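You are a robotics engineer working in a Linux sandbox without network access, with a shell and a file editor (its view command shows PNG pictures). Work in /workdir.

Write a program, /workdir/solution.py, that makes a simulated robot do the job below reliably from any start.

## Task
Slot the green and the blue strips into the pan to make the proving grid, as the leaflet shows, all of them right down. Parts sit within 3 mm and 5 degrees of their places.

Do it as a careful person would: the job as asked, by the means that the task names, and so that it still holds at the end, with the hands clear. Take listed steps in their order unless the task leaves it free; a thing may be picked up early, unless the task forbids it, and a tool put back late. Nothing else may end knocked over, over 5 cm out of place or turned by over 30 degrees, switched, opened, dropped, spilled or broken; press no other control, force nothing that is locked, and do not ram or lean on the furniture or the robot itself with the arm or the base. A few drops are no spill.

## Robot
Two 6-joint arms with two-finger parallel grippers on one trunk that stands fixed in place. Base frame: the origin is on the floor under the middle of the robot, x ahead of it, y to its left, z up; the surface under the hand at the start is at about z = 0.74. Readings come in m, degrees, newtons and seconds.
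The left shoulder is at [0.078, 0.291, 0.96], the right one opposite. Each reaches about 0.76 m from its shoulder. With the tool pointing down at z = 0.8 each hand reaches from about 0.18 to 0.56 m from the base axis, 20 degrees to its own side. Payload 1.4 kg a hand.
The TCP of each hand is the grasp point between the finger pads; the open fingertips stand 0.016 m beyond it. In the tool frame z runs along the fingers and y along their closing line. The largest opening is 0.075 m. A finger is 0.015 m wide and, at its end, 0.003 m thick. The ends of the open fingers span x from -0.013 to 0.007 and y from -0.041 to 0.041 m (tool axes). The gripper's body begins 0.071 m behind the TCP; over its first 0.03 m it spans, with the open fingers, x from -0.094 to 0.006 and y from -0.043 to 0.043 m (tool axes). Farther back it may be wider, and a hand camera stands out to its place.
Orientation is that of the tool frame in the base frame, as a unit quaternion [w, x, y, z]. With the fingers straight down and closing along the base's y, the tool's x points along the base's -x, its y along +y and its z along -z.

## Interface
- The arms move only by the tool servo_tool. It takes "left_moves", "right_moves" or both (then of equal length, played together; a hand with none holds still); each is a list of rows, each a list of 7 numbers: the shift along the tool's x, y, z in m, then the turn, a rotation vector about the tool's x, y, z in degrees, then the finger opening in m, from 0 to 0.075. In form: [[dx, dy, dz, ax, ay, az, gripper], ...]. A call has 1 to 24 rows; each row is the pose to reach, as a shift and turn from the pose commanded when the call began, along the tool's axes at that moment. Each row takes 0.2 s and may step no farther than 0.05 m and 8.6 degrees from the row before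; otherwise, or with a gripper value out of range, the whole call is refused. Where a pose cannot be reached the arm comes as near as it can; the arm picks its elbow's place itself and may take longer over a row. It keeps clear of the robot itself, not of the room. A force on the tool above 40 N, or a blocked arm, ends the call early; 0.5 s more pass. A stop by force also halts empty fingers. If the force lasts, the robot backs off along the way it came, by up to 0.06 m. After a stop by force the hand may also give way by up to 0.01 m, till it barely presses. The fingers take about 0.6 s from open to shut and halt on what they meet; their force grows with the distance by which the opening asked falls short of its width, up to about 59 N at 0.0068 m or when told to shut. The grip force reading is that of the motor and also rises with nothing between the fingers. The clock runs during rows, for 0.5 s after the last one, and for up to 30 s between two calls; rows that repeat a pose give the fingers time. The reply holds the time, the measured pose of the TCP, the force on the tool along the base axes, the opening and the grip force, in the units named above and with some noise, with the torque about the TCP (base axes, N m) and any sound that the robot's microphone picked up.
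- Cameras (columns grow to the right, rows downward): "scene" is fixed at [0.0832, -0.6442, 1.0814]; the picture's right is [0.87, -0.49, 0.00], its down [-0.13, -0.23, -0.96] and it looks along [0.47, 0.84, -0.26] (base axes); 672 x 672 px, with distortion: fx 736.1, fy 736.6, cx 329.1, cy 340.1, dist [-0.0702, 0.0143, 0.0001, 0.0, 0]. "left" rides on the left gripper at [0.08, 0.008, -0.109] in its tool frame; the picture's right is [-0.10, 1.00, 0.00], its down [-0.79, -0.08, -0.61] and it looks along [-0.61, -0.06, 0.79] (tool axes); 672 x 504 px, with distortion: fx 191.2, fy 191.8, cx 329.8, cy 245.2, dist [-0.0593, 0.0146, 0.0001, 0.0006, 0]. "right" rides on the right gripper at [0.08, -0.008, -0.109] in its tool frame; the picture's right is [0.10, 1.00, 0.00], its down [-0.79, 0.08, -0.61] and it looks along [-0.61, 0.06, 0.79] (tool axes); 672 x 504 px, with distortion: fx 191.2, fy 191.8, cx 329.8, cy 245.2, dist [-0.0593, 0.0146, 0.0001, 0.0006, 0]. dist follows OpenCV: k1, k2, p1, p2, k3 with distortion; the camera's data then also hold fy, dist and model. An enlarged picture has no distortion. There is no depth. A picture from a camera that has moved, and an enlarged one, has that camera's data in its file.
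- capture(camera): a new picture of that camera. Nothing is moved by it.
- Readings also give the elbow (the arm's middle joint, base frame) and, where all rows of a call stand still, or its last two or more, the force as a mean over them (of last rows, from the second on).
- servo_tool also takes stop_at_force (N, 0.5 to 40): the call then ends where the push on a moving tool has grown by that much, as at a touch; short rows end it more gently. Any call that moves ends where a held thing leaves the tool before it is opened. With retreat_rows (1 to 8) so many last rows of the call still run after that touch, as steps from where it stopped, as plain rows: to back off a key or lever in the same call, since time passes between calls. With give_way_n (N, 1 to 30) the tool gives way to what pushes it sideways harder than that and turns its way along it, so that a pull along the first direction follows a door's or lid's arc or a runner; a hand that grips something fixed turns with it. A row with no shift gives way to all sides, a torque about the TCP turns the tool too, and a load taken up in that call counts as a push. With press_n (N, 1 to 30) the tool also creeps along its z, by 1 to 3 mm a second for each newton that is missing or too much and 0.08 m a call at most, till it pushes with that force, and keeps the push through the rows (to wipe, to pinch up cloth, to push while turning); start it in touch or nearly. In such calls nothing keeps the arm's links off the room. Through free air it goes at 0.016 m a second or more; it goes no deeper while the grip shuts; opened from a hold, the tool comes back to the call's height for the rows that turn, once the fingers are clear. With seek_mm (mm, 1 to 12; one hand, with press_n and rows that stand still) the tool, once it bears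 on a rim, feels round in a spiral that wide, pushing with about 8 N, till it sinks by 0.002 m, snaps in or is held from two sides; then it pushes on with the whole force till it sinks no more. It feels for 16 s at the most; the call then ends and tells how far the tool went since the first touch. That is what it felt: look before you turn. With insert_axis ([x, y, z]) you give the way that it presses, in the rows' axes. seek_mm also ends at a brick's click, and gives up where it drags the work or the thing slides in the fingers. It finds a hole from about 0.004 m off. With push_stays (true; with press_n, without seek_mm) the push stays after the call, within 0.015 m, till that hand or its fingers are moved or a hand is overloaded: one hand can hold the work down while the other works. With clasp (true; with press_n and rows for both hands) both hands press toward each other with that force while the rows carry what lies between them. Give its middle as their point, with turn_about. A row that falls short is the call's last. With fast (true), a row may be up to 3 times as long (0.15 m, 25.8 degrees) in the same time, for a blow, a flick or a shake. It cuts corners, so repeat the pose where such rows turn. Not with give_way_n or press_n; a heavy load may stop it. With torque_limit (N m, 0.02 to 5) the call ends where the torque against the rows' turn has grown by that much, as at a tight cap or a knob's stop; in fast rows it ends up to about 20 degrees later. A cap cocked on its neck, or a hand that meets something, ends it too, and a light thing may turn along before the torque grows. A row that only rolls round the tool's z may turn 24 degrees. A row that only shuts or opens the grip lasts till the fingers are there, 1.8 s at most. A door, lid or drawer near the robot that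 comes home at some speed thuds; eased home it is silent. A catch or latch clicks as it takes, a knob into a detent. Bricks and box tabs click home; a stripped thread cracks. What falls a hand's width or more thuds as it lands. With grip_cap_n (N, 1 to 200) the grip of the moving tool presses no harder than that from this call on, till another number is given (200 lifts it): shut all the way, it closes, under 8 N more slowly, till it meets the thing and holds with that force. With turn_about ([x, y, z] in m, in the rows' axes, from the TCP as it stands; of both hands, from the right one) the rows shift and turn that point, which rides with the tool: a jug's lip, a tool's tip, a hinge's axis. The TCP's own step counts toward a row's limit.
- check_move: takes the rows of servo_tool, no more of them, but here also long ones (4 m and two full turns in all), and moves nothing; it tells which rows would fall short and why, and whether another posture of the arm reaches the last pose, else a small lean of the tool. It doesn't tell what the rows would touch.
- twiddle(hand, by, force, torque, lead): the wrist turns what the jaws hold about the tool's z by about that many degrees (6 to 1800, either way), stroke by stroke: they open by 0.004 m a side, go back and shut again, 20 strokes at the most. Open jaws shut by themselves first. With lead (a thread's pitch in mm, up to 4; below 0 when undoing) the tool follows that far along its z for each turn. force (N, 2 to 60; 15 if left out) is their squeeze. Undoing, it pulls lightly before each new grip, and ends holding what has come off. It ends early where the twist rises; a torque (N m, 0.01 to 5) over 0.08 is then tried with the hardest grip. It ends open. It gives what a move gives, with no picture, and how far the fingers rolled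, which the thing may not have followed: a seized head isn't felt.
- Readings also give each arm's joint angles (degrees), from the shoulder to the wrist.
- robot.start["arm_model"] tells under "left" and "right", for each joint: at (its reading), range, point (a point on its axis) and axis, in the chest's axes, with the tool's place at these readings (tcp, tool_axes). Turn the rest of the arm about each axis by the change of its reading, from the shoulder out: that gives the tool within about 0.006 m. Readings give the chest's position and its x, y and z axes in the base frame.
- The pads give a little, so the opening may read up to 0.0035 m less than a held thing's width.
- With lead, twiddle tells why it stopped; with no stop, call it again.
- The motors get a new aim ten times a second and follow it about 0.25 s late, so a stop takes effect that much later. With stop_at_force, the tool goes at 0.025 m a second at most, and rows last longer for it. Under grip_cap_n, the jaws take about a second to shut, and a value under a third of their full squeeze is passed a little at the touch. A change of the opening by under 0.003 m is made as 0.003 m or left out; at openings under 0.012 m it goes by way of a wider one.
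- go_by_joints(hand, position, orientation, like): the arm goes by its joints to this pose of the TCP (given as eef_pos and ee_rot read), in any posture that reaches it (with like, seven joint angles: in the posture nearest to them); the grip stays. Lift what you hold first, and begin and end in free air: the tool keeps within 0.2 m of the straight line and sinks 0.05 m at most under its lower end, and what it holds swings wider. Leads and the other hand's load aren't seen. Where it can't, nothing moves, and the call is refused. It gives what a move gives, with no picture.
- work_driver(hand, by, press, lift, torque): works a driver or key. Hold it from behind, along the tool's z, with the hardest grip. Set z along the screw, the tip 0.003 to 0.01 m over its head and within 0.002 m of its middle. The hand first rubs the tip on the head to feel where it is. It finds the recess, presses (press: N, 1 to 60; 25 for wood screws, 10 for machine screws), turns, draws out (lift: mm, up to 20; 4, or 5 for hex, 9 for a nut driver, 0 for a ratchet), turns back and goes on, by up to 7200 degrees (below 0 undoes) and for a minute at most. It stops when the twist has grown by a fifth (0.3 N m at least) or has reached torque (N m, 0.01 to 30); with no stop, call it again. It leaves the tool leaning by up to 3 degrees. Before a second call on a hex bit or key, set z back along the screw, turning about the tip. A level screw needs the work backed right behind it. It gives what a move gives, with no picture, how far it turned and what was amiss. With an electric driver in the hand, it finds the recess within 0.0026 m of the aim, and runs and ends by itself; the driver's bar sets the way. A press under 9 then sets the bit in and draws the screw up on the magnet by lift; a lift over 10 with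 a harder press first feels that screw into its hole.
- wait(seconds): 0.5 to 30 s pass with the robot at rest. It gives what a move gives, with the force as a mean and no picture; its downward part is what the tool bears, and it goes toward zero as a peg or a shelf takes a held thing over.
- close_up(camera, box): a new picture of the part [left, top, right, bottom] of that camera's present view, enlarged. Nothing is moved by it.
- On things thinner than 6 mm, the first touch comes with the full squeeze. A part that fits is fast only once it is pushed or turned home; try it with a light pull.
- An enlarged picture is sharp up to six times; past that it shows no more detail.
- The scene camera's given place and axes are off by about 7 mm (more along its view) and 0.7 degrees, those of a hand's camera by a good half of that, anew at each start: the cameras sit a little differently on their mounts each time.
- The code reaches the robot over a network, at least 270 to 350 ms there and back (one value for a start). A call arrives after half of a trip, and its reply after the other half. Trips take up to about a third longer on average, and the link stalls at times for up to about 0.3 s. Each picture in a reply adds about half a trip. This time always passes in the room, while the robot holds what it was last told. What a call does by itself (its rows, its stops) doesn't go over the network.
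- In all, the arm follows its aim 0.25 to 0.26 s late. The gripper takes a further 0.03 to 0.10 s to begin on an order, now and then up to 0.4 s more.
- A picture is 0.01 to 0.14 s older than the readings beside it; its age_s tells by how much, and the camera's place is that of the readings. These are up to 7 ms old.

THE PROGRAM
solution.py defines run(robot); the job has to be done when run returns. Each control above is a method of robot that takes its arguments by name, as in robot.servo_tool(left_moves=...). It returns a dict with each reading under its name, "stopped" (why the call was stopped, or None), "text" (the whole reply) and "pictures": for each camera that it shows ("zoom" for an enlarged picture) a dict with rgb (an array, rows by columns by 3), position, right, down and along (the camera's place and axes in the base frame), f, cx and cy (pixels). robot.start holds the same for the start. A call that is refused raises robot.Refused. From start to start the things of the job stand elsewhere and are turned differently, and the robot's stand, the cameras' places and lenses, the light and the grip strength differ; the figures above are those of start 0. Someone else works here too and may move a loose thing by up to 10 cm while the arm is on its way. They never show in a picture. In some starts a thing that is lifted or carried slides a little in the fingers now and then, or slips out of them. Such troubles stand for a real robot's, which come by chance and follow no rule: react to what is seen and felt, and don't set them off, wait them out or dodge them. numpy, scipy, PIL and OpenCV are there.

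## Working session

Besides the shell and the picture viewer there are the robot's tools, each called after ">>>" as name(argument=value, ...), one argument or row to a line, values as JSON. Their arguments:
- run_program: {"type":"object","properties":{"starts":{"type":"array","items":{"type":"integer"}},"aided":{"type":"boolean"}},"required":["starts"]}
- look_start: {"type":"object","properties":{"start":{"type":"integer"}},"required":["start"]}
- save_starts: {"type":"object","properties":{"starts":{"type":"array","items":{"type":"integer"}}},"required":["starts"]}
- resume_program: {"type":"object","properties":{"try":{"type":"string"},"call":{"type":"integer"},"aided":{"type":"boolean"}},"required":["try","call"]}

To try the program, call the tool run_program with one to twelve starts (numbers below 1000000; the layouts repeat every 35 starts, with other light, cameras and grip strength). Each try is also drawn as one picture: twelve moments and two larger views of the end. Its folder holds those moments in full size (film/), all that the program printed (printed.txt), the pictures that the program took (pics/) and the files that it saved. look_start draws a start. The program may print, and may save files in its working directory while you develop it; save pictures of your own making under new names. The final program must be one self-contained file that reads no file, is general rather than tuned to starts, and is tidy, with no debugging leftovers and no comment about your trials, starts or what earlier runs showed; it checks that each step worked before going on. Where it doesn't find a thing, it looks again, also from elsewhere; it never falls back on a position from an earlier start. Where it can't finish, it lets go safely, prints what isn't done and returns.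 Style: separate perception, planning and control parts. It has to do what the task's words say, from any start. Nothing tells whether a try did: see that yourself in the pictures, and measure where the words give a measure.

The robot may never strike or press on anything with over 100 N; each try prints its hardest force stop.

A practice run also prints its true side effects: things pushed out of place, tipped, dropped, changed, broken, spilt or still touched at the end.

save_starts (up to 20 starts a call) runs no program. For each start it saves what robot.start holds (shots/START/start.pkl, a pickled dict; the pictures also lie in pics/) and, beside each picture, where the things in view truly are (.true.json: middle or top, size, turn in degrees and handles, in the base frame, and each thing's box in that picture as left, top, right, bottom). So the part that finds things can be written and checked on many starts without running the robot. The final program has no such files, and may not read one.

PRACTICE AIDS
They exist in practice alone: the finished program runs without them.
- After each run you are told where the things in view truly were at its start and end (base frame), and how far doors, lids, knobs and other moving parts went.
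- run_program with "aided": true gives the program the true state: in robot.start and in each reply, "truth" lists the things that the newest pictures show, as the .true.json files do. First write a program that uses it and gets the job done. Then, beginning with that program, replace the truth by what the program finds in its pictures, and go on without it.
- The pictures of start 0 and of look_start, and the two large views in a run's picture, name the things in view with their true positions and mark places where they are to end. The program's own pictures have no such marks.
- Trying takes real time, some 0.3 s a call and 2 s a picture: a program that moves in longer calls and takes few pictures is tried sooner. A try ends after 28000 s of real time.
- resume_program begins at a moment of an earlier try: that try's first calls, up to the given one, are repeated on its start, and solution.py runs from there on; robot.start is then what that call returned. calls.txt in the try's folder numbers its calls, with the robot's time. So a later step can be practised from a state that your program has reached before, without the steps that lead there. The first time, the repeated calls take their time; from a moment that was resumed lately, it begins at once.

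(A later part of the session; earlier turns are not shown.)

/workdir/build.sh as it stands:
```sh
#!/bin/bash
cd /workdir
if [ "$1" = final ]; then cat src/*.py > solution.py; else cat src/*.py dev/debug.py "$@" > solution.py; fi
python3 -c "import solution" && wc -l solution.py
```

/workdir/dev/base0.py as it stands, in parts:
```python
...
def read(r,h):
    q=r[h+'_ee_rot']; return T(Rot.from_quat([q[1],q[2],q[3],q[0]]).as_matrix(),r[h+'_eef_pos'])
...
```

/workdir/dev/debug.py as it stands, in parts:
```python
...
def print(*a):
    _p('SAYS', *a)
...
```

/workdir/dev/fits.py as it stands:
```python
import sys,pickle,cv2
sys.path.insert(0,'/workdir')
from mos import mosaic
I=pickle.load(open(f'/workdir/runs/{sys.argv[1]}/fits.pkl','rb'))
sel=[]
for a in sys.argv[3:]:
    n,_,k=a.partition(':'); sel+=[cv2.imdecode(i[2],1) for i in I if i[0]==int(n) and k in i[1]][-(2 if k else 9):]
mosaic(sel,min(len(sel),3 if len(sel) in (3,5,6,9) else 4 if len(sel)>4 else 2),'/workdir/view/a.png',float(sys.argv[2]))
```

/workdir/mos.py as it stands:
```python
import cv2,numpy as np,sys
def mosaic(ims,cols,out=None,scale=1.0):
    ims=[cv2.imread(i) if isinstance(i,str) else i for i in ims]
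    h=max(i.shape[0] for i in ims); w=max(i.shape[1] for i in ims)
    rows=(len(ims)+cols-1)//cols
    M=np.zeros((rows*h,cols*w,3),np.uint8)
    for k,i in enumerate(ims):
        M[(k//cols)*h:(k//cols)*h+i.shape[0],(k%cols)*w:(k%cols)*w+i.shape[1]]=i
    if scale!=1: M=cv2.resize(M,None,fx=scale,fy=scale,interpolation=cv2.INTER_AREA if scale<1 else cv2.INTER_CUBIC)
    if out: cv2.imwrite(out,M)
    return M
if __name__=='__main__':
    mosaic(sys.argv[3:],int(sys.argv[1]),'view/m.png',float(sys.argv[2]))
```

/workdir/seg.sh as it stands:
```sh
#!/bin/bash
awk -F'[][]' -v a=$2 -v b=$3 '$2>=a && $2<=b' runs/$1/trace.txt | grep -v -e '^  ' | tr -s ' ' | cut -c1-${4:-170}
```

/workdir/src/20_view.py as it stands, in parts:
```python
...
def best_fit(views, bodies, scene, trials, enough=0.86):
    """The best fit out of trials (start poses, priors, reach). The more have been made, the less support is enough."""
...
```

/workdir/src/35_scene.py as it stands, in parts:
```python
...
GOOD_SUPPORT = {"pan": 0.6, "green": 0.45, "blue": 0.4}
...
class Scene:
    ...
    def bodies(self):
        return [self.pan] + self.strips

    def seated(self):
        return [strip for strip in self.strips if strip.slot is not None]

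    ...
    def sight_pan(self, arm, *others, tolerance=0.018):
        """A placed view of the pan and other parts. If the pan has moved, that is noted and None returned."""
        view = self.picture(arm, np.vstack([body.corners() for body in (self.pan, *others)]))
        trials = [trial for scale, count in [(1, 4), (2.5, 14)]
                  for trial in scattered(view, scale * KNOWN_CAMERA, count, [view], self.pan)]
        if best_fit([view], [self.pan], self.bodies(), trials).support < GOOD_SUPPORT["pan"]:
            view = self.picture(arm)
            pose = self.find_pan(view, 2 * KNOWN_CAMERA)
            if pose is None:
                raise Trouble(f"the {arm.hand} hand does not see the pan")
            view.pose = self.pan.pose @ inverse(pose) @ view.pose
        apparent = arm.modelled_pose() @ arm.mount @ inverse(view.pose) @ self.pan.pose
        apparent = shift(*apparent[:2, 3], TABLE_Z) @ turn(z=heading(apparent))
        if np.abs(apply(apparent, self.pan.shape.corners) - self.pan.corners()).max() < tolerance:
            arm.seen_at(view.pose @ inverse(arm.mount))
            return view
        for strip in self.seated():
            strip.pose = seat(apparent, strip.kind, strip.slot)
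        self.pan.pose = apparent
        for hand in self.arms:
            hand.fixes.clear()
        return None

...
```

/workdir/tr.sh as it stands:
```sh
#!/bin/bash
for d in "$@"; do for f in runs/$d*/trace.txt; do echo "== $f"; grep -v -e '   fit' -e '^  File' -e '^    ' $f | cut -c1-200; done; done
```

```bash
cd /workdir && cat src/70_task.py; ls src dev; cat dev/debug*.py 2>/dev/null
```

```text
# ======================================================================================
# The job
# ======================================================================================

PICK_OPENING = 0.02
LOOKOUTS = [(0.45, 0.2, 0.27, 5, 15), (0.42, 0.05, 0.24, 30, 12), (0.43, 0.1, 0.2, 80, 10),
            (0.5, 0.27, 0.2, 0, 15), (0.35, 0.12, 0.28, 10, 10), (0.33, 0.05, 0.22, 45, 5),
            (0.47, 0.12, 0.2, 40, 20)]


def lookout(arm, index):
    x, y, z, yaw, tilt = LOOKOUTS[index % len(LOOKOUTS)]
    return hand_pose(x, y * arm.side, TABLE_Z + z, -yaw * DEG * arm.side, tilt * DEG)


def end_errors(colour, error):
    """How far a strip's two ends are off, along, across and up, for its pose relative to where it should be."""
    ends = np.array([[-1, 0, 0], [1, 0, 0]]) * HALF_LENGTH[colour]
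    return apply(error, ends) - ends


class Job:
    def __init__(self, robot):
        self.robot = robot
        self.arms = [Arm(robot, hand) for hand in HANDS]
        self.scene = Scene(robot, self.arms)
        self.workers = {}
        self.posted = None

    def other(self, arm):
        return self.arms[arm is self.arms[0]]

    def park(self, *arms):
        for arm in arms:
            if arm.pose()[2, 3] < TABLE_Z + 0.1:
                arm.rise(TABLE_Z + 0.12 - arm.pose()[2, 3])
            arm.move(hand_pose(0.33, 0.3 * arm.side, TABLE_Z + 0.22, tilt=5 * DEG), step=0.03)
        self.posted = None

    def sight(self, arm, index):
        scene = self.scene
        arm.settle(lookout(arm, index))
        view = scene.picture(arm)
        pose = scene.find_pan(view, RAW_CAMERA)
        if pose is None:
            return {}
        scene.pan = scene.pan or Body("pan", pose)
        return {view: Sighting(arm, arm.angles(), arm.read_pose(), inverse(pose) @ view.pose)}

    def survey(self, first):
        scene, sightings = self.scene, {}
        scene.pan = None
        self.park(*self.arms)
        for arm in self.arms:
            tips, mount, enough = [], None, len(sightings) + 3
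            for index in range(first, first + len(LOOKOUTS)):
                sightings.update(self.sight(arm, index))
                tips.append(scene.picture(arm, apply(arm.pose(), box_corners((0, -0.05, -0.02), (0.012, 0.05, 0.025)))))
                mount = camera_mount(tips, arm.read_mount, arm.opening())
                if len(sightings) >= enough and mount is not None:
                    arm.mount = mount
                    break
            self.park(arm)
            if len(sightings) < enough:
                return False
        sightings.update(self.sight(self.arms[0], first + 3))
        self.park(self.arms[0])
        if not calibrate(list(sightings.values()), scene.pan):
            return False
        for view, sighting in sightings.items():
            view.pose = scene.pan.pose @ sighting.camera
        scene.find_strips(list(sightings))
        for colour in SLOTS:
            side = np.mean([strip.pose[1, 3] for strip in scene.loose(colour)])
            self.workers[colour] = self.arms[int(side < 0.05)]
        return True

    def see_pan(self, arm, *others):
        view = self.scene.sight_pan(arm, *others)
        if view is None:
            raise Trouble("the pan has been moved")
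        return view

    def bring_pan_near(self, workers):
        scene = self.scene
        for _ in range(4):
            if pan_slack(scene.pan.pose, workers) > LEAST_SLACK:
                return
            self.park(*self.arms)
            plan = plan_haul(scene.pan.pose, [arm for arm in self.arms if not arm.holds_something()], workers, scene.loose())
            if plan is None:
                return
            arm, opening, start, end = plan
            arm.grip = opening
            for height in (CARRY_HEIGHT, 0.045):
                arm.settle(shift(z=height) @ start)
                self.see_pan(arm)
            arm.ease(start, step=3 * MM)
            arm.haul(start, end)
            arm.move(arm.pose() @ shift(-0.005, 0, -0.01), end @ shift(-0.01, 0, -CARRY_HEIGHT), end @ shift(-0.09, 0, -0.14))
            scene.sight_pan(arm, tolerance=0)
            self.park(arm)

    def take_post(self, worker, colour):
        scene, watcher = self.scene, self.other(worker)
        if self.posted != (watcher, colour):
            post = plan_post(watcher, scene.lenses[watcher], worker, scene.pan, colour, scene.empty_slots(colour))
            if post is None:
                raise Trouble("there is no place from which to watch")
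            self.park(*self.arms)
            watcher.grip = 0.0
            watcher.settle(post)
            self.posted = watcher, colour

    def pick(self, arm, strip, hold):
        strip.pose = facing(strip.pose, arm)
        arm.grip = PICK_OPENING
        arm.move(shift(z=CARRY_HEIGHT) @ strip.pose @ hold)
        for _ in range(3):
            arm.settle(shift(z=0.04) @ strip.pose @ hold)
            if not self.scene.sight_strip(arm, strip):
                self.scene.strips.remove(strip)
                raise Trouble("a strip is no longer where it was")
            if np.abs(offset(shift(z=0.04) @ strip.pose @ hold, arm.pose())[:3]).max() < 6 * MM:
                break
        tool = strip.pose @ hold
        arm.ease(shift(z=0.03) @ tool, arm.bearing(tool, (0, 0, -1.2), tool[:3, 3]), step=4 * MM)
        arm.set_grip(0.0)
        if not arm.holds_something():
            arm.set_grip(PICK_OPENING)
            self.scene.strips.remove(strip)
            raise Trouble("the fingers closed on nothing")
        slip = offset(inverse(hold), inverse(arm.pose()) @ strip.pose) * [1, 0, 1, 0, 1, 0]
        strip.holder, strip.in_tool = arm, inverse(hold) @ from_twist(slip)
        arm.ease(shift(z=0.02) @ tool, strength=0.7, step=4 * MM)
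        arm.move(shift(z=CARRY_HEIGHT) @ tool, step=0.015)

    def watch(self, arm, strip, slot):
        scene = self.scene
        scene.follow_hand()
        views = [self.see_pan(hand, strip) for hand in (self.other(arm), arm)]
        scene.follow_hand()
        if not scene.measure(strip, views, IN_HAND):
            raise Trouble("the strip is not in sight")
        return inverse(facing(seat(scene.pan.pose, strip.kind, slot), arm)) @ strip.pose

    def insert(self, arm, strip, slot):
        colour = strip.kind
        place = facing(seat(self.scene.pan.pose, colour, slot), arm)
        hover, steps = way_in(colour)

        def goal(stage):
            pose = place @ shift(y=aside) @ stage.pose(colour, end)
            force = place[:3, :3] @ (end * stage.lean, 0, -stage.press)
            return arm.bearing(pose @ inverse(strip.in_tool), force, pose[:3, 3])

        aside, end = 0.0, 1
        arm.move(goal(Stage(CARRY_HEIGHT / MM, CARRY_HEIGHT / MM)))
        arm.settle(goal(Stage(hover.high_end + 5, hover.high_end + 5)))
        self.watch(arm, strip, slot)
        for end in (1, 1, -1, -1, 1, -1):
            for _ in range(3):
                arm.settle(goal(hover))
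                seen = self.watch(arm, strip, slot)
                error = end_errors(colour, inverse(shift(y=aside) @ hover.pose(colour, end)) @ seen)
                if np.all(np.abs(error) < np.array([2, 1.1, 3]) * MM):
                    break
            for stages, heights in steps:
                arm.ease(*map(goal, stages))
                ends = end_errors(colour, self.watch(arm, strip, slot))[::-end]
                if np.any(ends[:, 2] > np.array(heights) * MM):
                    break
            else:
                arm.ease(goal(Stage(0, 0, press=1)))
                return
            aside = np.clip(aside - 0.3 * ends[0, 1], -1.5 * MM, 1.5 * MM)
            arm.ease(goal(hover), step=3 * MM)
        raise Trouble("the strip does not go in")

    def let_go(self, arm, strip, slot):
        tool = arm.pose()
        arm.set_grip(PICK_OPENING)
        strip.holder, strip.slot = None, slot
        arm.move(shift(z=CARRY_HEIGHT) @ tool, step=0.01)
        top = shift(z=STRIP_HEIGHT)
        if np.abs(end_errors(strip.kind, inverse(top) @ self.watch(arm, strip, slot) @ top)).max() > 2.8 * MM:
            strip.slot = None
            raise Trouble("the strip did not stay down")
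        strip.pose = seat(self.scene.pan.pose, strip.kind, slot)

    def fill(self, colour):
        scene = self.scene
        strip = scene.held()
        if strip is None:
            if not scene.loose(colour):
                raise RuntimeError("no strip")
            strip = min(scene.loose(colour), key=lambda s: abs(s.pose[1, 3] - scene.pan.pose[1, 3]))
        arm = strip.holder or self.workers[colour]
        self.bring_pan_near({c: a for c, a in self.workers.items() if scene.empty_slots(c)})
        self.take_post(arm, colour)
        eye = (self.other(arm).pose() @ self.other(arm).mount)[:3, 3]
        slot = max(scene.empty_slots(colour), key=lambda k: np.linalg.norm(seat(scene.pan.pose, colour, k)[:3, 3] - eye))
        if strip.holder is None:
            self.pick(arm, strip, best_grasp(arm, colour, [strip.pose, seat(scene.pan.pose, colour, slot)])[0])
        self.insert(arm, strip, slot)
        self.let_go(arm, strip, slot)

    def recover(self):
        self.park(*self.arms)
        strip = self.scene.held()
        if strip and not strip.holder.holds_something():
            self.scene.strips.remove(strip)
        if len(self.scene.strips) < 7:
            raise RuntimeError("lost strip")

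    def do(self):
        if not any(self.survey(first) for first in (0, 2, 4)):
            raise Trouble("the pan was not found")
        troubles = 0
        for colour in SLOTS:
            while self.scene.empty_slots(colour):
                try:
                    self.fill(colour)
                except Trouble as trouble:
                    print(trouble)
                    troubles += 1
                    if troubles > 5:
                        raise
                    self.recover()
        self.park(*self.arms)


def run(robot):
    Job(robot).do()
dev:
an10.py
an11.py
an2.py
an3.py
an4.py
an5.py
an6.py
an7.py
an8.py
an9.py
base0.py
cal0.pkl
cal0b.pkl
cal15b.pkl
cal6b.pkl
debug.py
e2.py
e3.py
e4.py
e5.py
e6.py
e7.py
fits.py
geo.py
lib.py
plot.py
t1.py
t2.py

src:
00_head.py
10_parts.py
20_view.py
30_detect.py
35_scene.py
40_kin.py
45_plan.py
50_arm.py
70_task.py


# ---- development instrumentation (not part of the final file) ----
import pickle as _pickle, time as _time, traceback as _tb, os as _os
np.set_printoptions(precision=1, suppress=True, linewidth=220)
_U = np.r_[[MM]*3, [DEG]*3]
_LOG, _N, _OUT = [], [0], []
def _p(*a):
    _OUT.append(f'[{_N[0]}] ' + ' '.join(str(x) for x in a))
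_print = print
def print(*a):
    _p('SAYS', *a)
class _Spy:
    def __init__(s, robot):
        s.r = robot; s.start = robot.start; s.Refused = robot.Refused; s.t = 0; s.keep('start', {}, robot.start)
    def keep(s, name, kw, r):
        c = dict(r); c['pictures'] = {k: {a: b for a, b in p.items() if a != 'rgb'} for k, p in r.get('pictures', {}).items()}
        _LOG.append((name, kw, c))
    def __getattr__(s, name):
        def f(**kw):
            r = getattr(s.r, name)(**kw); _N[0] += 1; s.keep(name, kw, r); s.t = r.get('time_s', s.t)
            if r.get('stopped'): _p('STOPPED', r['stopped'])
            for k in r:
                if 'sound' in k or 'heard' in k: _p('SOUND', k, r[k])
            return r
        return f
def _draw(view, fit, text):
    im = np.ascontiguousarray(view.rgb[..., ::-1]).astype(np.uint8)
    cv2.drawContours(im, cv2.findContours(view.hidden, cv2.RETR_LIST, cv2.CHAIN_APPROX_SIMPLE)[0], -1, (160, 0, 160))
    for m in fit.matches:
        if m.view is view:
            for p, h in zip(view.project(apply(m.body.pose, m.points)), m.hits()):
                cv2.circle(im, tuple(np.rint(p).astype(int)), 0, (0, 255, 255) if h else (0, 0, 255), -1)
    cv2.putText(im, text, (5, 18), 0, 0.55, (255, 255, 255), 3); cv2.putText(im, text, (5, 18), 0, 0.55, (0, 0, 0), 1)
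    return im
_IMS = []
_bf = best_fit
def best_fit(views, bodies, scene, trials, *enough):
    t = _time.time(); thing, (before, _) = next(iter(trials[0][1].items()))
    fit = _bf(views, bodies, scene, trials, *enough)
    text = f'{bodies[0].kind}x{len(bodies)} sup {fit.support:.2f} sc {fit.score:.2f} n {fit.samples}'
    _p('   fit', type(thing).__name__, text, 'moved', offset(before, thing.pose) / _U, f'f={views[0].focal[0]:.0f} {_time.time()-t:.1f}s')
    for v in views[:2]: _IMS.append((_N[0], text, cv2.imencode('.jpg', _draw(v, fit, f'{_N[0]} {text}'), [cv2.IMWRITE_JPEG_QUALITY, 88])[1]))
    return fit
def _pp(P): return f'{P[:3,3]/MM} ypr {Rotation.from_matrix(P[:3,:3]).as_euler("ZYX",degrees=True)}'
def _wrap(cls, name, after=None, before=None):
    if not hasattr(cls, name): return
    f = getattr(cls, name)
    def g(self, *a, **k):
        if before: before(self, *a, **k)
        r = f(self, *a, **k)
        if after: after(self, r, *a, **k)
        return r
    setattr(cls, name, g)
def _state(job, ok, *a, **k):
    _p('SURVEY', ok, len(job.scene.strips))
    if not ok: return
    for arm in job.arms: _p(arm.hand, 'dq', arm.joint_error / DEG, 'mount', to_twist(arm.mount @ inverse(arm.read_mount)) / _U)
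    for b in job.scene.bodies(): _p(b.kind, _pp(b.pose))
_wrap(Job, 'survey', _state)
_wrap(Job, 'watch', lambda j, r, arm, strip, slot: _p('WATCH', strip.kind, slot, f'x {r[0,3]/MM:.1f} y', end_errors(strip.kind, r)[:, 1] / MM, 'z', end_errors(strip.kind, r)[:, 2] / MM, 'tool', _pp(inverse(strip.in_tool)) if strip.holder else None, 'F', arm.reading[arm.hand + '_wrist_force']))
_wrap(Job, 'let_go', lambda j, r, arm, strip, slot: _p('SEATED', strip.kind, slot))
_wrap(Job, 'pick', lambda j, r, arm, strip, *a, **k: _p('PICKED', strip.kind, _pp(strip.pose), 'opening', arm.opening(), arm.reading[arm.hand + '_finger_force']))
_wrap(Arm, 'haul', lambda arm, r, s, e: _p('HAULED', arm.hand, _pp(s), _pp(e), 'at', _pp(arm.pose())))
_wrap(Scene, 'find_pan', lambda sc, r, *a, **k: _p('FIND_PAN', None if r is None else _pp(r)))
_wrap(Arm, 'seen_at', lambda arm, r, p: _p('   fit residue', arm.hand, to_twist(arm.fixes[-1][1]) / _U))
_plan_post = plan_post
def plan_post(*a):
    r = _plan_post(*a); _p('POST', None if r is None else _pp(r)); return r
_run = run
def run(robot):
    spy = _Spy(robot); t = _time.process_time()
    try: _run(spy)
    except Exception: _p('CRASH', _tb.format_exc())
    _p('END robot time', spy.t, 'cpu', round(_time.process_time() - t))
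    _pickle.dump(_LOG, open('log.pkl', 'wb')); _pickle.dump(_IMS, open('fits.pkl', 'wb')); open('trace.txt', 'w').write('\n'.join(_OUT) + '\n')
    _print('; '.join(l.strip().split('\n')[-1][:90] for l in _OUT if 'CRASH' in l or 'SAYS' in l)[-400:])
```

```bash
cd /workdir && ./tr.sh 016_start3 | cut -c1-150; ./seg.sh 016_start16 30 60
```

```text
== runs/016_start3/trace.txt
[5] FIND_PAN [583.2  63.4 740. ] ypr [83.  0. -0.]
[9] FIND_PAN [573.3  57.4 740. ] ypr [82.9  0.  -0. ]
[13] FIND_PAN [572.6  51.7 740. ] ypr [83.  0. -0.]
[18] FIND_PAN [565.5  70.1 740. ] ypr [81.3  0.  -0. ]
[22] FIND_PAN [566.7  73.5 740. ] ypr [81.6  0.  -0. ]
[26] FIND_PAN [564.6  71.9 740. ] ypr [82.1  0.  -0. ]
[31] FIND_PAN [578.8  60.8 740. ] ypr [83.  0. -0.]
[32] SURVEY True 7
[32] left dq [-1.1  0.2  0.9  3.8  0.2 -2.8] mount [ 8.5 -2.4 -0.6 -0.2  0.2  0.2]
[32] right dq [-0.3 -0.1  0.8  1.4 -3.8  1. ] mount [ 0.1 -2.1 -3.8 -0.4  0.2  0. ]
[32] pan [561.6  68.7 740. ] ypr [81.2  0.  -0. ]
[32] green [520.8 292.8 743.5] ypr [1.2 0.2 0.2]
[32] green [521.4 256.5 743.7] ypr [1.2 0.1 0.2]
[32] green [521.7 220.1 745.7] ypr [ 1.2  0.  -0.5]
[32] blue [528.8 -99.2 744. ] ypr [ 1.3  0.1 -0.5]
[32] blue [ 529.6 -134.9  743.5] ypr [ 1.3  0.3 -0. ]
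[32] blue [ 530.5 -170.8  743.5] ypr [1.2 0.3 0.2]
[32] blue [ 531.7 -206.8  743.3] ypr [1.1 0.3 0.3]
[76] HAULED left [494.4  79.1 768. ] ypr [ 171.2    8.  -180. ] [264.7  66.3 768. ] ypr [ 171.2    0.  -180. ] at [264.4  68.2 768.4] ypr [171.4  -0.2
[79] FIND_PAN [341.8  86.9 740. ] ypr [82.2  0.   0. ]
[80] POST [ 260.  -123.9  880. ] ypr [180.  25. 180.]
[92] PICKED green [522.2 220.  744.3] ypr [ 1.2  0.2 -0.7] opening 0.0031 51.1
[97] WATCH green 0 x -1.5 y [-0.8 -2. ] z [38.5 35.7] tool [-0.   0.1 34.3] ypr [-179.8   10.  -180. ] F [1.3, 0.1, 0.1]
[101] WATCH green 0 x -3.0 y [-1.1 -0.7] z [33.2 22.4] tool [ 0.   0.  34.3] ypr [-179.8    9.9 -179.8] F [0.4, -1.0, -0.2]
[104] WATCH green 0 x -2.5 y [-0.2 -0.8] z [33.1 22.9] tool [ 0.   0.  34.4] ypr [-179.8    9.9 -179.7] F [0.5, -0.4, 0.3]
[107] WATCH green 0 x -1.7 y [-0.4 -0.2] z [25.8 16.2] tool [ 0.1 -0.  34.3] ypr [-179.8    9.9 -179.8] F [0.2, 0.5, 0.6]
[110] WATCH green 0 x 0.4 y [0.1 0.5] z [13.6 10.8] tool [ 0.1 -0.1 34.3] ypr [-179.9    9.9 -179.8] F [0.3, 1.3, -0.5]
[113] WATCH green 0 x 0.4 y [-0.3 -0.3] z [0.1 0.3] tool [ 0.1 -0.1 34.4] ypr [-179.9    9.9 -180. ] F [0.2, 0.5, 5.4]
[118] WATCH green 0 x 0.3 y [-0.  -0.1] z [0.2 0.4] tool None F [-0.5, 0.4, -0.4]
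[118] SEATED green 0
[126] PICKED green [521.5 255.8 744. ] ypr [ 1.2  0.1 -0.8] opening 0.0031 50.6
[131] WATCH green 1 x -1.6 y [-0.9 -0.7] z [38.8 38.8] tool [-0.1 -0.  34.7] ypr [-180.     9.9  179.7] F [-0.7, 1.0, -1.1]
[135] WATCH green 1 x -1.7 y [ 0.6 -0.2] z [34.3 23.9] tool [ 0. -0. 35.] ypr [-179.9   10.1 -179.9] F [0.1, 0.4, -0.9]
[138] WATCH green 1 x -0.8 y [0.7 0.2] z [26.5 17.7] tool [ 0.1 -0.1 35.1] ypr [-179.9   10.1 -179.8] F [-1.5, -0.3, 0.6]
[141] WATCH green 1 x 0.4 y [-0.2  0.1] z [13.7 11.2] tool [ 0.2 -0.1 35.2] ypr [-179.9   10.1 -179.8] F [0.6, 1.6, 0.9]
[144] WATCH green 1 x 0.3 y [-0.  -0.1] z [0.1 0.3] tool [ 0.2 -0.1 35.2] ypr [-179.9   10.1 -179.7] F [0.2, 0.0, 4.6]
[149] WATCH green 1 x 0.2 y [0.2 0.1] z [0.1 0.4] tool None F [-0.4, -0.3, 0.0]
[149] SEATED green 1
[157] PICKED green [520.8 292.1 743.9] ypr [ 1.2  0.1 -0.2] opening 0.0031 51.2
[162] WATCH green 2 x -1.4 y [ 0.2 -0.5] z [38.4 37.9] tool [ 0.6 -0.1 34.3] ypr [-179.9   10.  -179.8] F [-0.9, 0.6, -0.5]
[166] WATCH green 2 x -1.5 y [2.3 2.8] z [33.6 23.9] tool [ 0.7 -0.1 34.3] ypr [-179.9   10.  -179.8] F [-0.7, 0.7, -1.3]
[169] WATCH green 2 x -2.3 y [-0.1 -0.7] z [33.4 22.9] tool [ 0.7 -0.  34.3] ypr [-179.9   10.  -179.8] F [-0.8, -0.2, 0.3]
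[172] WATCH green 2 x -2.3 y [ 0.1 -0.1] z [24.  14.1] tool [ 0.6 -0.1 34.3] ypr [-179.9   10.  -179.8] F [-1.1, 0.0, 0.3]
[175] WATCH green 2 x 0.5 y [0.4 0.1] z [13.6 11.8] tool [ 0.7 -0.1 34.5] ypr [-179.9   10.  -179.8] F [-0.2, 1.1, -0.3]
[178] WATCH green 2 x 0.6 y [-0.3 -0.2] z [-0.2  0.3] tool [ 0.7 -0.  34.7] ypr [-180.   10. -180.] F [0.8, -1.0, 3.5]
[183] WATCH green 2 x 0.8 y [0.3 0.3] z [-0.2  0.4] tool None F [-0.3, -1.2, -1.0]
[183] SEATED green 2
[183] POST [460.  276.1 880. ] ypr [130.  25. 180.]
[195] PICKED blue [528.8 -98.8 743.8] ypr [ 1.2 -0.  -0.3] opening 0.0031 51.1
[200] WATCH blue 3 x -3.7 y [-7.4 -8.6] z [55.8 52.9] tool [-23.4  -0.   33.5] ypr [-179.6   15.1 -179.8] F [0.7, -0.6, -0.8]
[204] WATCH blue 3 x -4.4 y [-0.2 -0.2] z [52.8 42.4] tool [-23.4   0.1  33.6] ypr [-179.4   15.2 -179.8] F [0.0, -0.2, 0.0]
[207] WATCH blue 3 x -4.4 y [-1.1 -1.2] z [31.6 21.4] tool [-23.4   0.1  33.7] ypr [-179.4   15.2 -179.9] F [-0.9, -0.2, -0.6]
[210] WATCH blue 3 x -3.6 y [-0.4 -0.4] z [26.9 17. ] tool [-23.4   0.2  33.7] ypr [-179.4   15.2 -179.9] F [-0.6, -1.3, 0.8]
[213] WATCH blue 3 x 0.4 y [-0.7 -0.9] z [13.9 10.2] tool [-23.3   0.2  33.7] ypr [-179.4   15.1  179.9] F [-0.9, -0.1, -0.8]
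[217] WATCH blue 3 x 0.3 y [-0.5 -0.8] z [-0.1 -0.1] tool [-23.2   0.2  33.4] ypr [-179.4   14.9  180. ] F [1.6, 0.8, 7.3]
[222] WATCH blue 3 x 0.5 y [-0.4  0.1] z [-0.1  0.2] tool None F [-0.2, 0.1, -1.1]
[222] SEATED blue 3
[230] PICKED blue [ 529.7 -132.7  742.2] ypr [1.3 0.2 3. ] opening 0.0031 51.2
[235] WATCH blue 2 x -0.6 y [-0.5 -2.3] z [57.3 57.2] tool [-24.6   0.   31.7] ypr [-179.5    9.6 -179.9] F [1.1, 2.2, -1.8]
[239] WATCH blue 2 x -4.4 y [-0.6 -0.9] z [53.  42.6] tool [-24.7   0.1  31.6] ypr [-179.4    9.6 -179.9] F [1.2, -0.5, 0.0]
[242] WATCH blue 2 x -2.8 y [-0.4 -0.4] z [33.7 24.1] tool [-24.6   0.2  31.7] ypr [-179.3    9.6 -180. ] F [1.7, 1.3, -0.5]
[245] WATCH blue 2 x -2.5 y [-0.7 -0.4] z [26.7 17.2] tool [-24.6   0.3  31.6] ypr [-179.3    9.5  180. ] F [0.9, 0.3, 0.2]
[248] WATCH blue 2 x 0.4 y [-0.6 -0.6] z [14.3 10.4] tool [-24.5   0.2  31.6] ypr [-179.3    9.5  179.9] F [0.0, 2.7, -0.1]
[252] WATCH blue 2 x 0.6 y [-0.3 -0.9] z [ 0.  -0.1] tool [-24.5   0.2  31.4] ypr [-179.3    9.2  180. ] F [-0.2, -0.8, 4.0]
[257] WATCH blue 2 x 0.6 y [-0.2  0.1] z [-0.   0.2] tool None F [-0.9, 0.6, -0.5]
[257] SEATED blue 2
[265] PICKED blue [ 530.6 -171.2  743.3] ypr [ 1.2  0.1 -0.6] opening 0.0031 50.7
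[270] WATCH blue 1 x -2.2 y [-1.  -1.8] z [60.9 60.5] tool [-24.    0.3  29.6] ypr [-179.5   19.4 -180. ] F [-1.1, -1.6, 0.1]
[274] WATCH blue 1 x -2.4 y [1.8 1.5] z [53.6 43.6] tool [-24.1   0.4  29.7] ypr [-179.3   19.5 -179.8] F [0.7, 0.6, -0.1]
[277] WATCH blue 1 x -3.2 y [0.3 0.3] z [53.  43.2] tool [-24.    0.4  29.7] ypr [-179.3   19.5 -179.8] F [0.0, 0.7, -0.8]
[280] WATCH blue 1 x -2.7 y [-0.4 -1.2] z [35.4 25.4] tool [-24.    0.4  29.5] ypr [-179.2   19.4 -179.8] F [-0.1, 0.1, 0.4]
[283] WATCH blue 1 x -2.7 y [-0.6 -0.7] z [27.  17.2] tool [-23.9   0.4  29.5] ypr [-179.2   19.2 -179.8] F [0.0, -0.8, 0.7]
[286] WATCH blue 1 x 0.5 y [-0.5 -1.2] z [13.5  9.7] tool [-23.9   0.4  29.4] ypr [-179.2   19.2 -179.8] F [0.2, 0.9, -0.1]
[290] WATCH blue 1 x 0.6 y [-0.4 -1. ] z [ 0.  -0.2] tool [-23.9   0.4  29.3] ypr [-179.2   19.1 -179.8] F [-2.5, -2.5, 3.1]
[295] WATCH blue 1 x 0.5 y [-0.5 -0. ] z [0.1 0.4] tool None F [-0.3, -0.4, -0.2]
[295] SEATED blue 1
[303] PICKED blue [ 531.  -208.   743.6] ypr [ 1.  -0.1 -0.4] opening 0.0031 51.3
[308] WATCH blue 0 x -1.7 y [ 0.7 -1.1] z [56.7 56.3] tool [-27.3   0.4  31.7] ypr [-179.2   29.3 -179.7] F [-0.2, 0.2, -0.2]
[312] WATCH blue 0 x -3.7 y [-0.6 -0.6] z [51.7 41.6] tool [-27.1   0.4  31.8] ypr [-179.1   29.2 -179.9] F [1.4, 0.2, 0.0]
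[315] WATCH blue 0 x -4.2 y [-1.4 -1.4] z [31.5 20.3] tool [-27.2   0.4  31.8] ypr [-179.2   29.4 -179.9] F [2.1, 3.4, -0.1]
[318] WATCH blue 0 x -2.7 y [-0.7 -1.1] z [27.1 17.1] tool [-27.1   0.4  31.7] ypr [-179.2   29.1 -179.9] F [-0.4, 0.3, 0.3]
[321] WATCH blue 0 x 0.4 y [-0.5 -0.9] z [12.5  8.4] tool [-27.    0.4  31.4] ypr [-179.1   29.1 -179.8] F [-1.5, 0.6, -0.4]
[325] WATCH blue 0 x 1.0 y [ 2.8 -2.8] z [ 2.1 -1.3] tool [-25.9   1.6  28.7] ypr [-177.7   30.7 -178.3] F [-1.3, -2.8, 2.5]
[330] WATCH blue 0 x -1.2 y [-0.6  0.2] z [45.2 39.5] tool [-27.1   0.7  31.5] ypr [-178.8   29.3 -179.6] F [1.4, 2.3, -0.6]
[334] WATCH blue 0 x -3.0 y [-0.1  0.1] z [53.4 43.2] tool [-27.2   0.5  31.7] ypr [-179.    29.3 -179.8] F [-0.6, -1.1, -1.1]
[337] WATCH blue 0 x -0.8 y [1.2 0.5] z [30.9 22.8] tool [-27.2   0.4  31.8] ypr [-179.2   29.2 -179.8] F [0.5, -1.5, -0.9]
[340] WATCH blue 0 x -2.7 y [-0.2 -1. ] z [27.1 17.1] tool [-27.1   0.4  31.7] ypr [-179.1   29.1 -179.8] F [-0.4, -2.4, 1.0]
[343] WATCH blue 0 x 0.4 y [-0.5 -1. ] z [15.  10.6] tool [-27.1   0.4  31.6] ypr [-179.1   29.1 -179.9] F [-0.5, 0.2, -0.6]
[347] WATCH blue 0 x 0.8 y [ 2.6 -2.6] z [ 2.  -1.3] tool [-26.1   1.5  28.9] ypr [-177.8   30.5 -178.3] F [-0.1, -1.3, 4.2]
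[353] WATCH blue 0 x 4.1 y [3.7 3.5] z [39.1 51.4] tool [-26.9   1.4  29.6] ypr [-178.1   29.6 -179. ] F [0.0, 0.3, -0.2]
[357] WATCH blue 0 x 3.2 y [0.4 2.9] z [42.2 53.6] tool [-27.3   0.7  31.9] ypr [-178.9   29.4 -179.7] F [-0.9, -2.1, -0.5]
[360] WATCH blue 0 x 3.9 y [1.5 1.6] z [43.8 53.7] tool [-27.3   0.4  32. ] ypr [-179.1   29.2 -179.9] F [0.3, 0.7, -0.1]
[363] WATCH blue 0 x 4.9 y [3.1 3.9] z [37.2 49.1] tool [-27.2   0.4  31.8] ypr [-179.2   29.2 -179.9] F [-0.6, 0.0, 5.9]
[367] WATCH blue 0 x 3.1 y [0.8 1.3] z [43.2 53.1] tool [-27.2   0.4  32. ] ypr [-179.3   29.2 -180. ] F [-0.6, -1.5, 0.8]
[370] WATCH blue 0 x 4.2 y [2.3 3.5] z [37.3 48.3] tool [-27.2   0.4  31.8] ypr [-179.2   29.3 -179.9] F [-0.5, -1.0, 5.7]
[375] WATCH blue 0 x -1.6 y [1.9 1.5] z [55.3 45.8] tool [-27.4   0.4  32. ] ypr [-179.1   29.3 -179.9] F [1.1, 2.5, 0.5]
[378] WATCH blue 0 x -4.9 y [-0.9 -0.4] z [54.1 44.3] tool [-27.2   0.4  31.8] ypr [-179.2   29.3 -180. ] F [0.0, -0.9, -0.3]
[381] WATCH blue 0 x -1.2 y [1.1 0.2] z [33.8 26.2] tool [-27.1   0.4  31.7] ypr [-179.2   29.2 -179.9] F [-0.4, -1.5, -0.5]
[384] WATCH blue 0 x -2.1 y [-0.4 -1.4] z [26.3 17.3] tool [-27.1   0.4  31.6] ypr [-179.2   29.1 -179.9] F [1.0, 0.1, 0.3]
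[387] WATCH blue 0 x 0.4 y [-0.4 -1.1] z [12.7  8.2] tool [-27.1   0.4  31.4] ypr [-179.1   29.1 -179.8] F [-1.2, -0.6, -0.6]
[391] WATCH blue 0 x 0.7 y [ 2. -2.] z [ 1.7 -0.6] tool [-26.2   1.2  29. ] ypr [-178.4   30.1 -179. ] F [0.1, -0.3, 1.9]
[397] WATCH blue 0 x 4.6 y [1.1 2.4] z [39.5 52.6] tool [-27.2   0.5  31.8] ypr [-179.    29.2 -179.8] F [0.3, -0.1, -0.7]
[401] WATCH blue 0 x 3.5 y [0.8 0.8] z [41.3 51.3] tool [-27.2   0.4  31.9] ypr [-179.2   29.3 -180. ] F [0.2, 1.0, 0.2]
[404] WATCH blue 0 x 5.6 y [2.1 2.3] z [37.3 49. ] tool [-27.2   0.5  31.7] ypr [-179.3   29.2  180. ] F [0.3, 1.7, 6.2]
[405] SAYS the strip does not go in
[408] POST [460.  276.1 880. ] ypr [130.  25. 180.]
[417] WATCH blue 0 x 0.7 y [ 0.4 -0.4] z [58.4 58.2] tool [-27.3   0.5  31.8] ypr [-179.2   29.3 -179.9] F [-1.2, -1.6, -0.5]
[421] WATCH blue 0 x -2.6 y [-0.2 -0.6] z [53.3 43.5] tool [-27.3   0.5  31.8] ypr [-179.1   29.3 -179.9] F [-0.4, -2.8, -1.1]
[424] WATCH blue 0 x -3.7 y [-0.3 -1.1] z [33.  22.4] tool [-27.2   0.4  31.8] ypr [-179.2   29.3 -179.9] F [1.3, 1.0, -0.6]
[427] WATCH blue 0 x -3.3 y [-0.4 -1.3] z [27.  17.2] tool [-27.1   0.4  31.7] ypr [-179.1   29.1 -179.9] F [-1.0, -0.8, 0.6]
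[430] WATCH blue 0 x 0.4 y [-0.5 -1.1] z [13.7  9.8] tool [-27.1   0.4  31.6] ypr [-179.1   29.1 -179.8] F [-1.4, 0.3, -0.1]
[434] WATCH blue 0 x 0.7 y [ 2.3 -2. ] z [ 1.6 -0.9] tool [-25.    2.5  27.5] ypr [-177.7   29.8 -179.4] F [-0.4, -2.8, 3.4]
[439] WATCH blue 0 x 0.2 y [0.1 0.1] z [0.3 0.3] tool None F [-1.3, -3.3, -1.6]
[439] SEATED blue 0
[442] END robot time 937.2 cpu 51
[31] fit View panx1 sup 0.88 sc 0.60 n 941 moved [ 0.1 0.9 -0.7 1.4 1.2 1.6] f=191 0.4s
[31] FIND_PAN [476.3 124.7 740. ] ypr [174.9 0. 0. ]
[32] fit Strip greenx1 sup 0.59 sc 0.41 n 1591 moved [-6. -1.7 -1.2 -0. -0.1 -0.3] f=191 0.8s
[32] fit Strip greenx1 sup 0.73 sc 0.44 n 1507 moved [-6.7 -2.2 -1.1 -0.1 0.2 -0.4] f=191 0.8s
[32] fit Strip greenx1 sup 0.71 sc 0.43 n 1618 moved [-3.9 -2.7 1.5 -1.1 0.1 0.1] f=191 1.6s
[32] fit Strip bluex1 sup 0.56 sc 0.34 n 1694 moved [ 6.2 -4.2 1.6 -0.6 -0.3 0.7] f=191 1.9s
[32] fit Strip bluex1 sup 0.64 sc 0.38 n 1468 moved [-3.5 -2.6 0. -0.6 0.1 -0.6] f=191 1.3s
[32] fit Strip bluex1 sup 0.64 sc 0.38 n 1413 moved [-1.9 -2.5 -0.4 -0.4 0.2 0.2] f=191 0.7s
[32] fit Strip bluex1 sup 0.50 sc 0.34 n 1135 moved [-0.4 1.7 -1.1 0.1 0.1 0.6] f=191 0.4s
[32] SURVEY True 7
[32] left dq [ 0.1 0.3 -0.2 0.9 1.7 -2.6] mount [ 8.8 4.3 -5. 0.1 0.1 0.1]
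[32] right dq [ 0.4 -0.2 -0.2 -0.4 0. 4. ] mount [ 4.9 4.8 -3.3 -0. 0.7 0.2]
[32] pan [468.6 128.9 740. ] ypr [172.5 0. 0. ]
[32] green [536. 338.8 742.8] ypr [ 0.7 -0.1 -0. ]
[32] green [536.3 302.8 742.9] ypr [ 0.9 0.2 -0.1]
[32] green [536.2 265.5 745.5] ypr [ 0.8 0.1 -1.1]
[32] blue [540.8 -53.3 745.6] ypr [-179.3 -0.3 -0.6]
[32] blue [541.5 -89.6 744. ] ypr [ 0.7 0.1 -0.6]
[32] blue [ 542.1 -125.9 743.6] ypr [ 0.7 0.2 -0.4]
[32] blue [ 542.9 -162.2 742.9] ypr [-179.4 0.1 0.1]
[37] fit View panx1 sup 0.95 sc 0.66 n 674 moved [ 0.4 1.2 0.9 -0.1 0.1 -0. ] f=510 0.2s
[37] fit residue left [-1.8 0.4 -0.2 -0. -0.1 -0.1]
[40] fit View panx1 sup 0.18 sc 0.12 n 564 moved [ 11.6 -13.6 0.2 -0.6 0.9 -0. ] f=486 1.3s
[41] fit View panx1 sup 0.86 sc 0.40 n 158 moved [-0. 0.5 -0.7 0.5 -0.1 -0.1] f=191 0.4s
[41] FIND_PAN None
[41] SAYS the left hand does not see the pan
[49] fit View panx1 sup 0.20 sc 0.13 n 586 moved [ 7.2 -20.7 -3.6 -0.8 1.8 0.2] f=507 1.1s
[50] fit View panx1 sup 0.66 sc 0.37 n 369 moved [-0.2 -5.1 6. -2.8 1. 0.7] f=191 0.5s
[50] FIND_PAN [550.9 97.3 740. ] ypr [171.2 -0. 0. ]
[50] SAYS the pan has been moved
[58] fit View panx1 sup 0.92 sc 0.64 n 677 moved [ 1.1 -1.8 -1.2 0. -0.3 0.6] f=513 0.1s
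[58] fit residue left [ 2.2 0.5 0.2 -0.1 -0. 0.6]
```

View /workdir/start0/pics/000_scene.png

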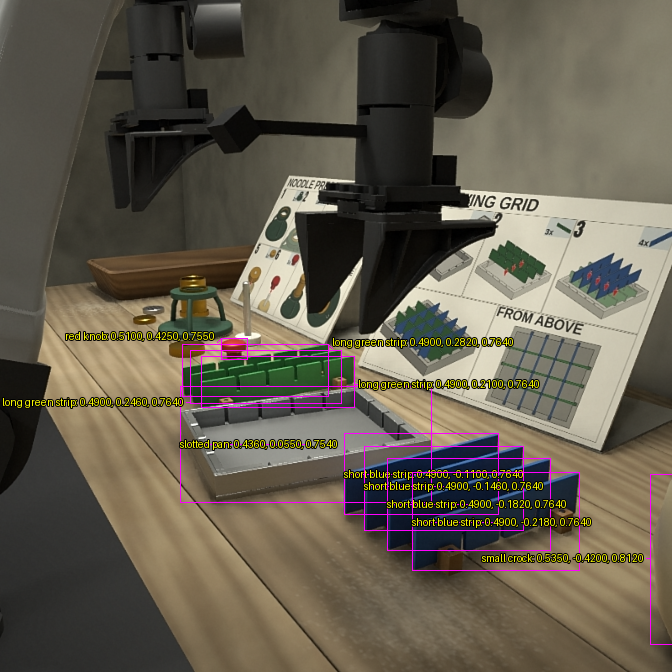

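```bash
cd /workdir && ./seg.sh 016_start3 318 326; python3 dev/fits.py 016_start3 1.0 321:blue 325:blue
```

```text
[318] fit View panx1 sup 0.65 sc 0.32 n 293 moved [-0.1 0.7 -0.6 0.2 0.2 0. ] f=264 0.4s
[318] fit residue right [ 5.9 -7.7 2.9 0.5 0.9 -0.2]
[318] fit Strip bluex1 sup 0.82 sc 0.40 n 242 moved [ 0.1 -0. 0.2 -0.1 -0.2 -0. ] f=451 0.0s
[318] WATCH blue 0 x -2.7 y [-0.7 -1.1] z [27.1 17.1] tool [-27.1 0.4 31.7] ypr [-179.2 29.1 -179.9] F [-0.4, 0.3, 0.3]
[320] fit View panx1 sup 0.78 sc 0.45 n 296 moved [-0. 0. -0.1 -0. 0. -0. ] f=454 0.1s
[320] fit residue left [-1.5 -3.6 -1.5 -0.4 -0.4 0.1]
[321] fit View panx1 sup 0.69 sc 0.32 n 220 moved [ 0.5 -0.6 -0.8 0.1 0.1 -0. ] f=258 0.4s
[321] fit residue right [ 7.2 -7. 2.8 0.4 1. -0.4]
[321] fit Strip bluex1 sup 0.82 sc 0.40 n 221 moved [-0.1 -0. 0.4 0.1 -0. -0. ] f=454 0.0s
[321] WATCH blue 0 x 0.4 y [-0.5 -0.9] z [12.5 8.4] tool [-27. 0.4 31.4] ypr [-179.1 29.1 -179.8] F [-1.5, 0.6, -0.4]
[324] fit View panx1 sup 0.72 sc 0.39 n 269 moved [-0. -0.1 -0.1 -0. 0. -0. ] f=452 0.2s
[324] fit residue left [-1.4 -3.6 -1.5 -0.4 -0.5 0.1]
[325] fit View panx1 sup 0.65 sc 0.32 n 155 moved [ 4.8 -0.7 4.5 -0.9 -1.4 -0.6] f=258 0.3s
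[325] fit residue right [ 3.5 -5.3 5.6 1.8 0. 0. ]
[325] fit Strip bluex1 sup 0.70 sc 0.34 n 182 moved [-2. -0.8 1.9 1.3 1.6 -0.7] f=452 0.1s
[325] WATCH blue 0 x 1.0 y [ 2.8 -2.8] z [ 2.1 -1.3] tool [-25.9 1.6 28.7] ypr [-177.7 30.7 -178.3] F [-1.3, -2.8, 2.5]
```

View /workdir/view/a.png

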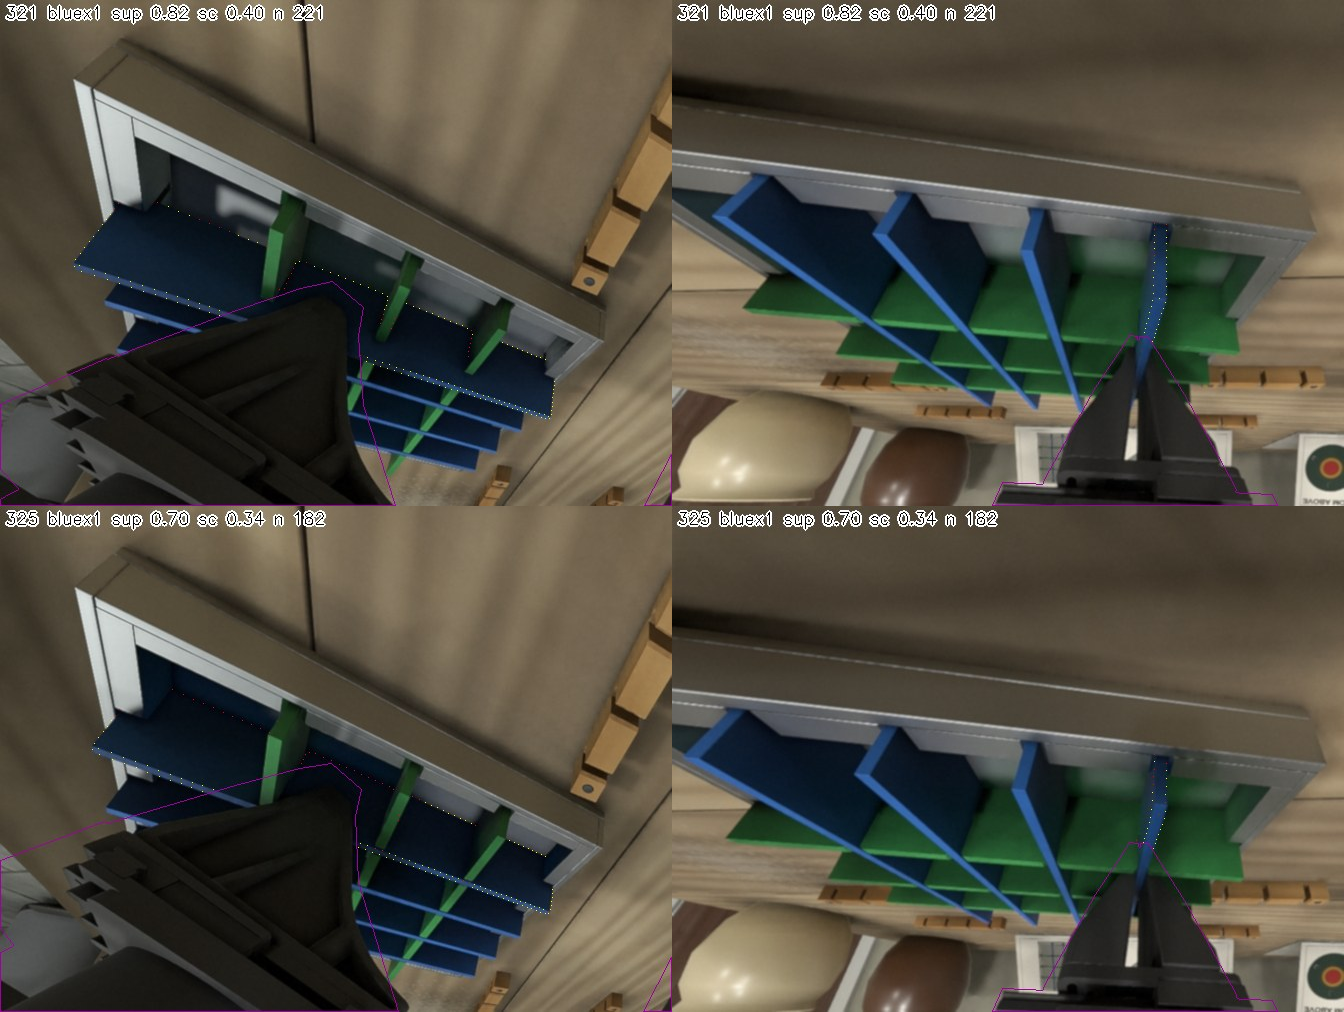

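```bash
cd /workdir && python3 - <<'E'
import re
p='src/35_scene.py'; s=open(p).read()
s=s.replace('''if best_fit([view], [self.pan], self.bodies(), trials).support < GOOD_SUPPORT["pan"]:''','''if best_fit([view], [self.pan] + self.seated(), self.bodies(), trials).support < 0.5:''')
open(p,'w').write(s)
E
./build.sh; grep -h "fit residue" runs/016*/trace.txt | python3 -c "
import sys,re,numpy as np
R=np.array([[float(x) for x in re.search(r'\[([^\[\]]*)\]\s*$',l).group(1).split()] for l in sys.stdin])
print(len(R), np.abs(R).max(0), np.percentile(np.linalg.norm(R[:,:3],axis=1),[50,90,99,100]))"
```

```text
1356 solution.py
1161 [7.7 8.  9.1 1.8 1.  0.8] [ 3.91535439  6.80367548 10.12511727 11.36177803]
```

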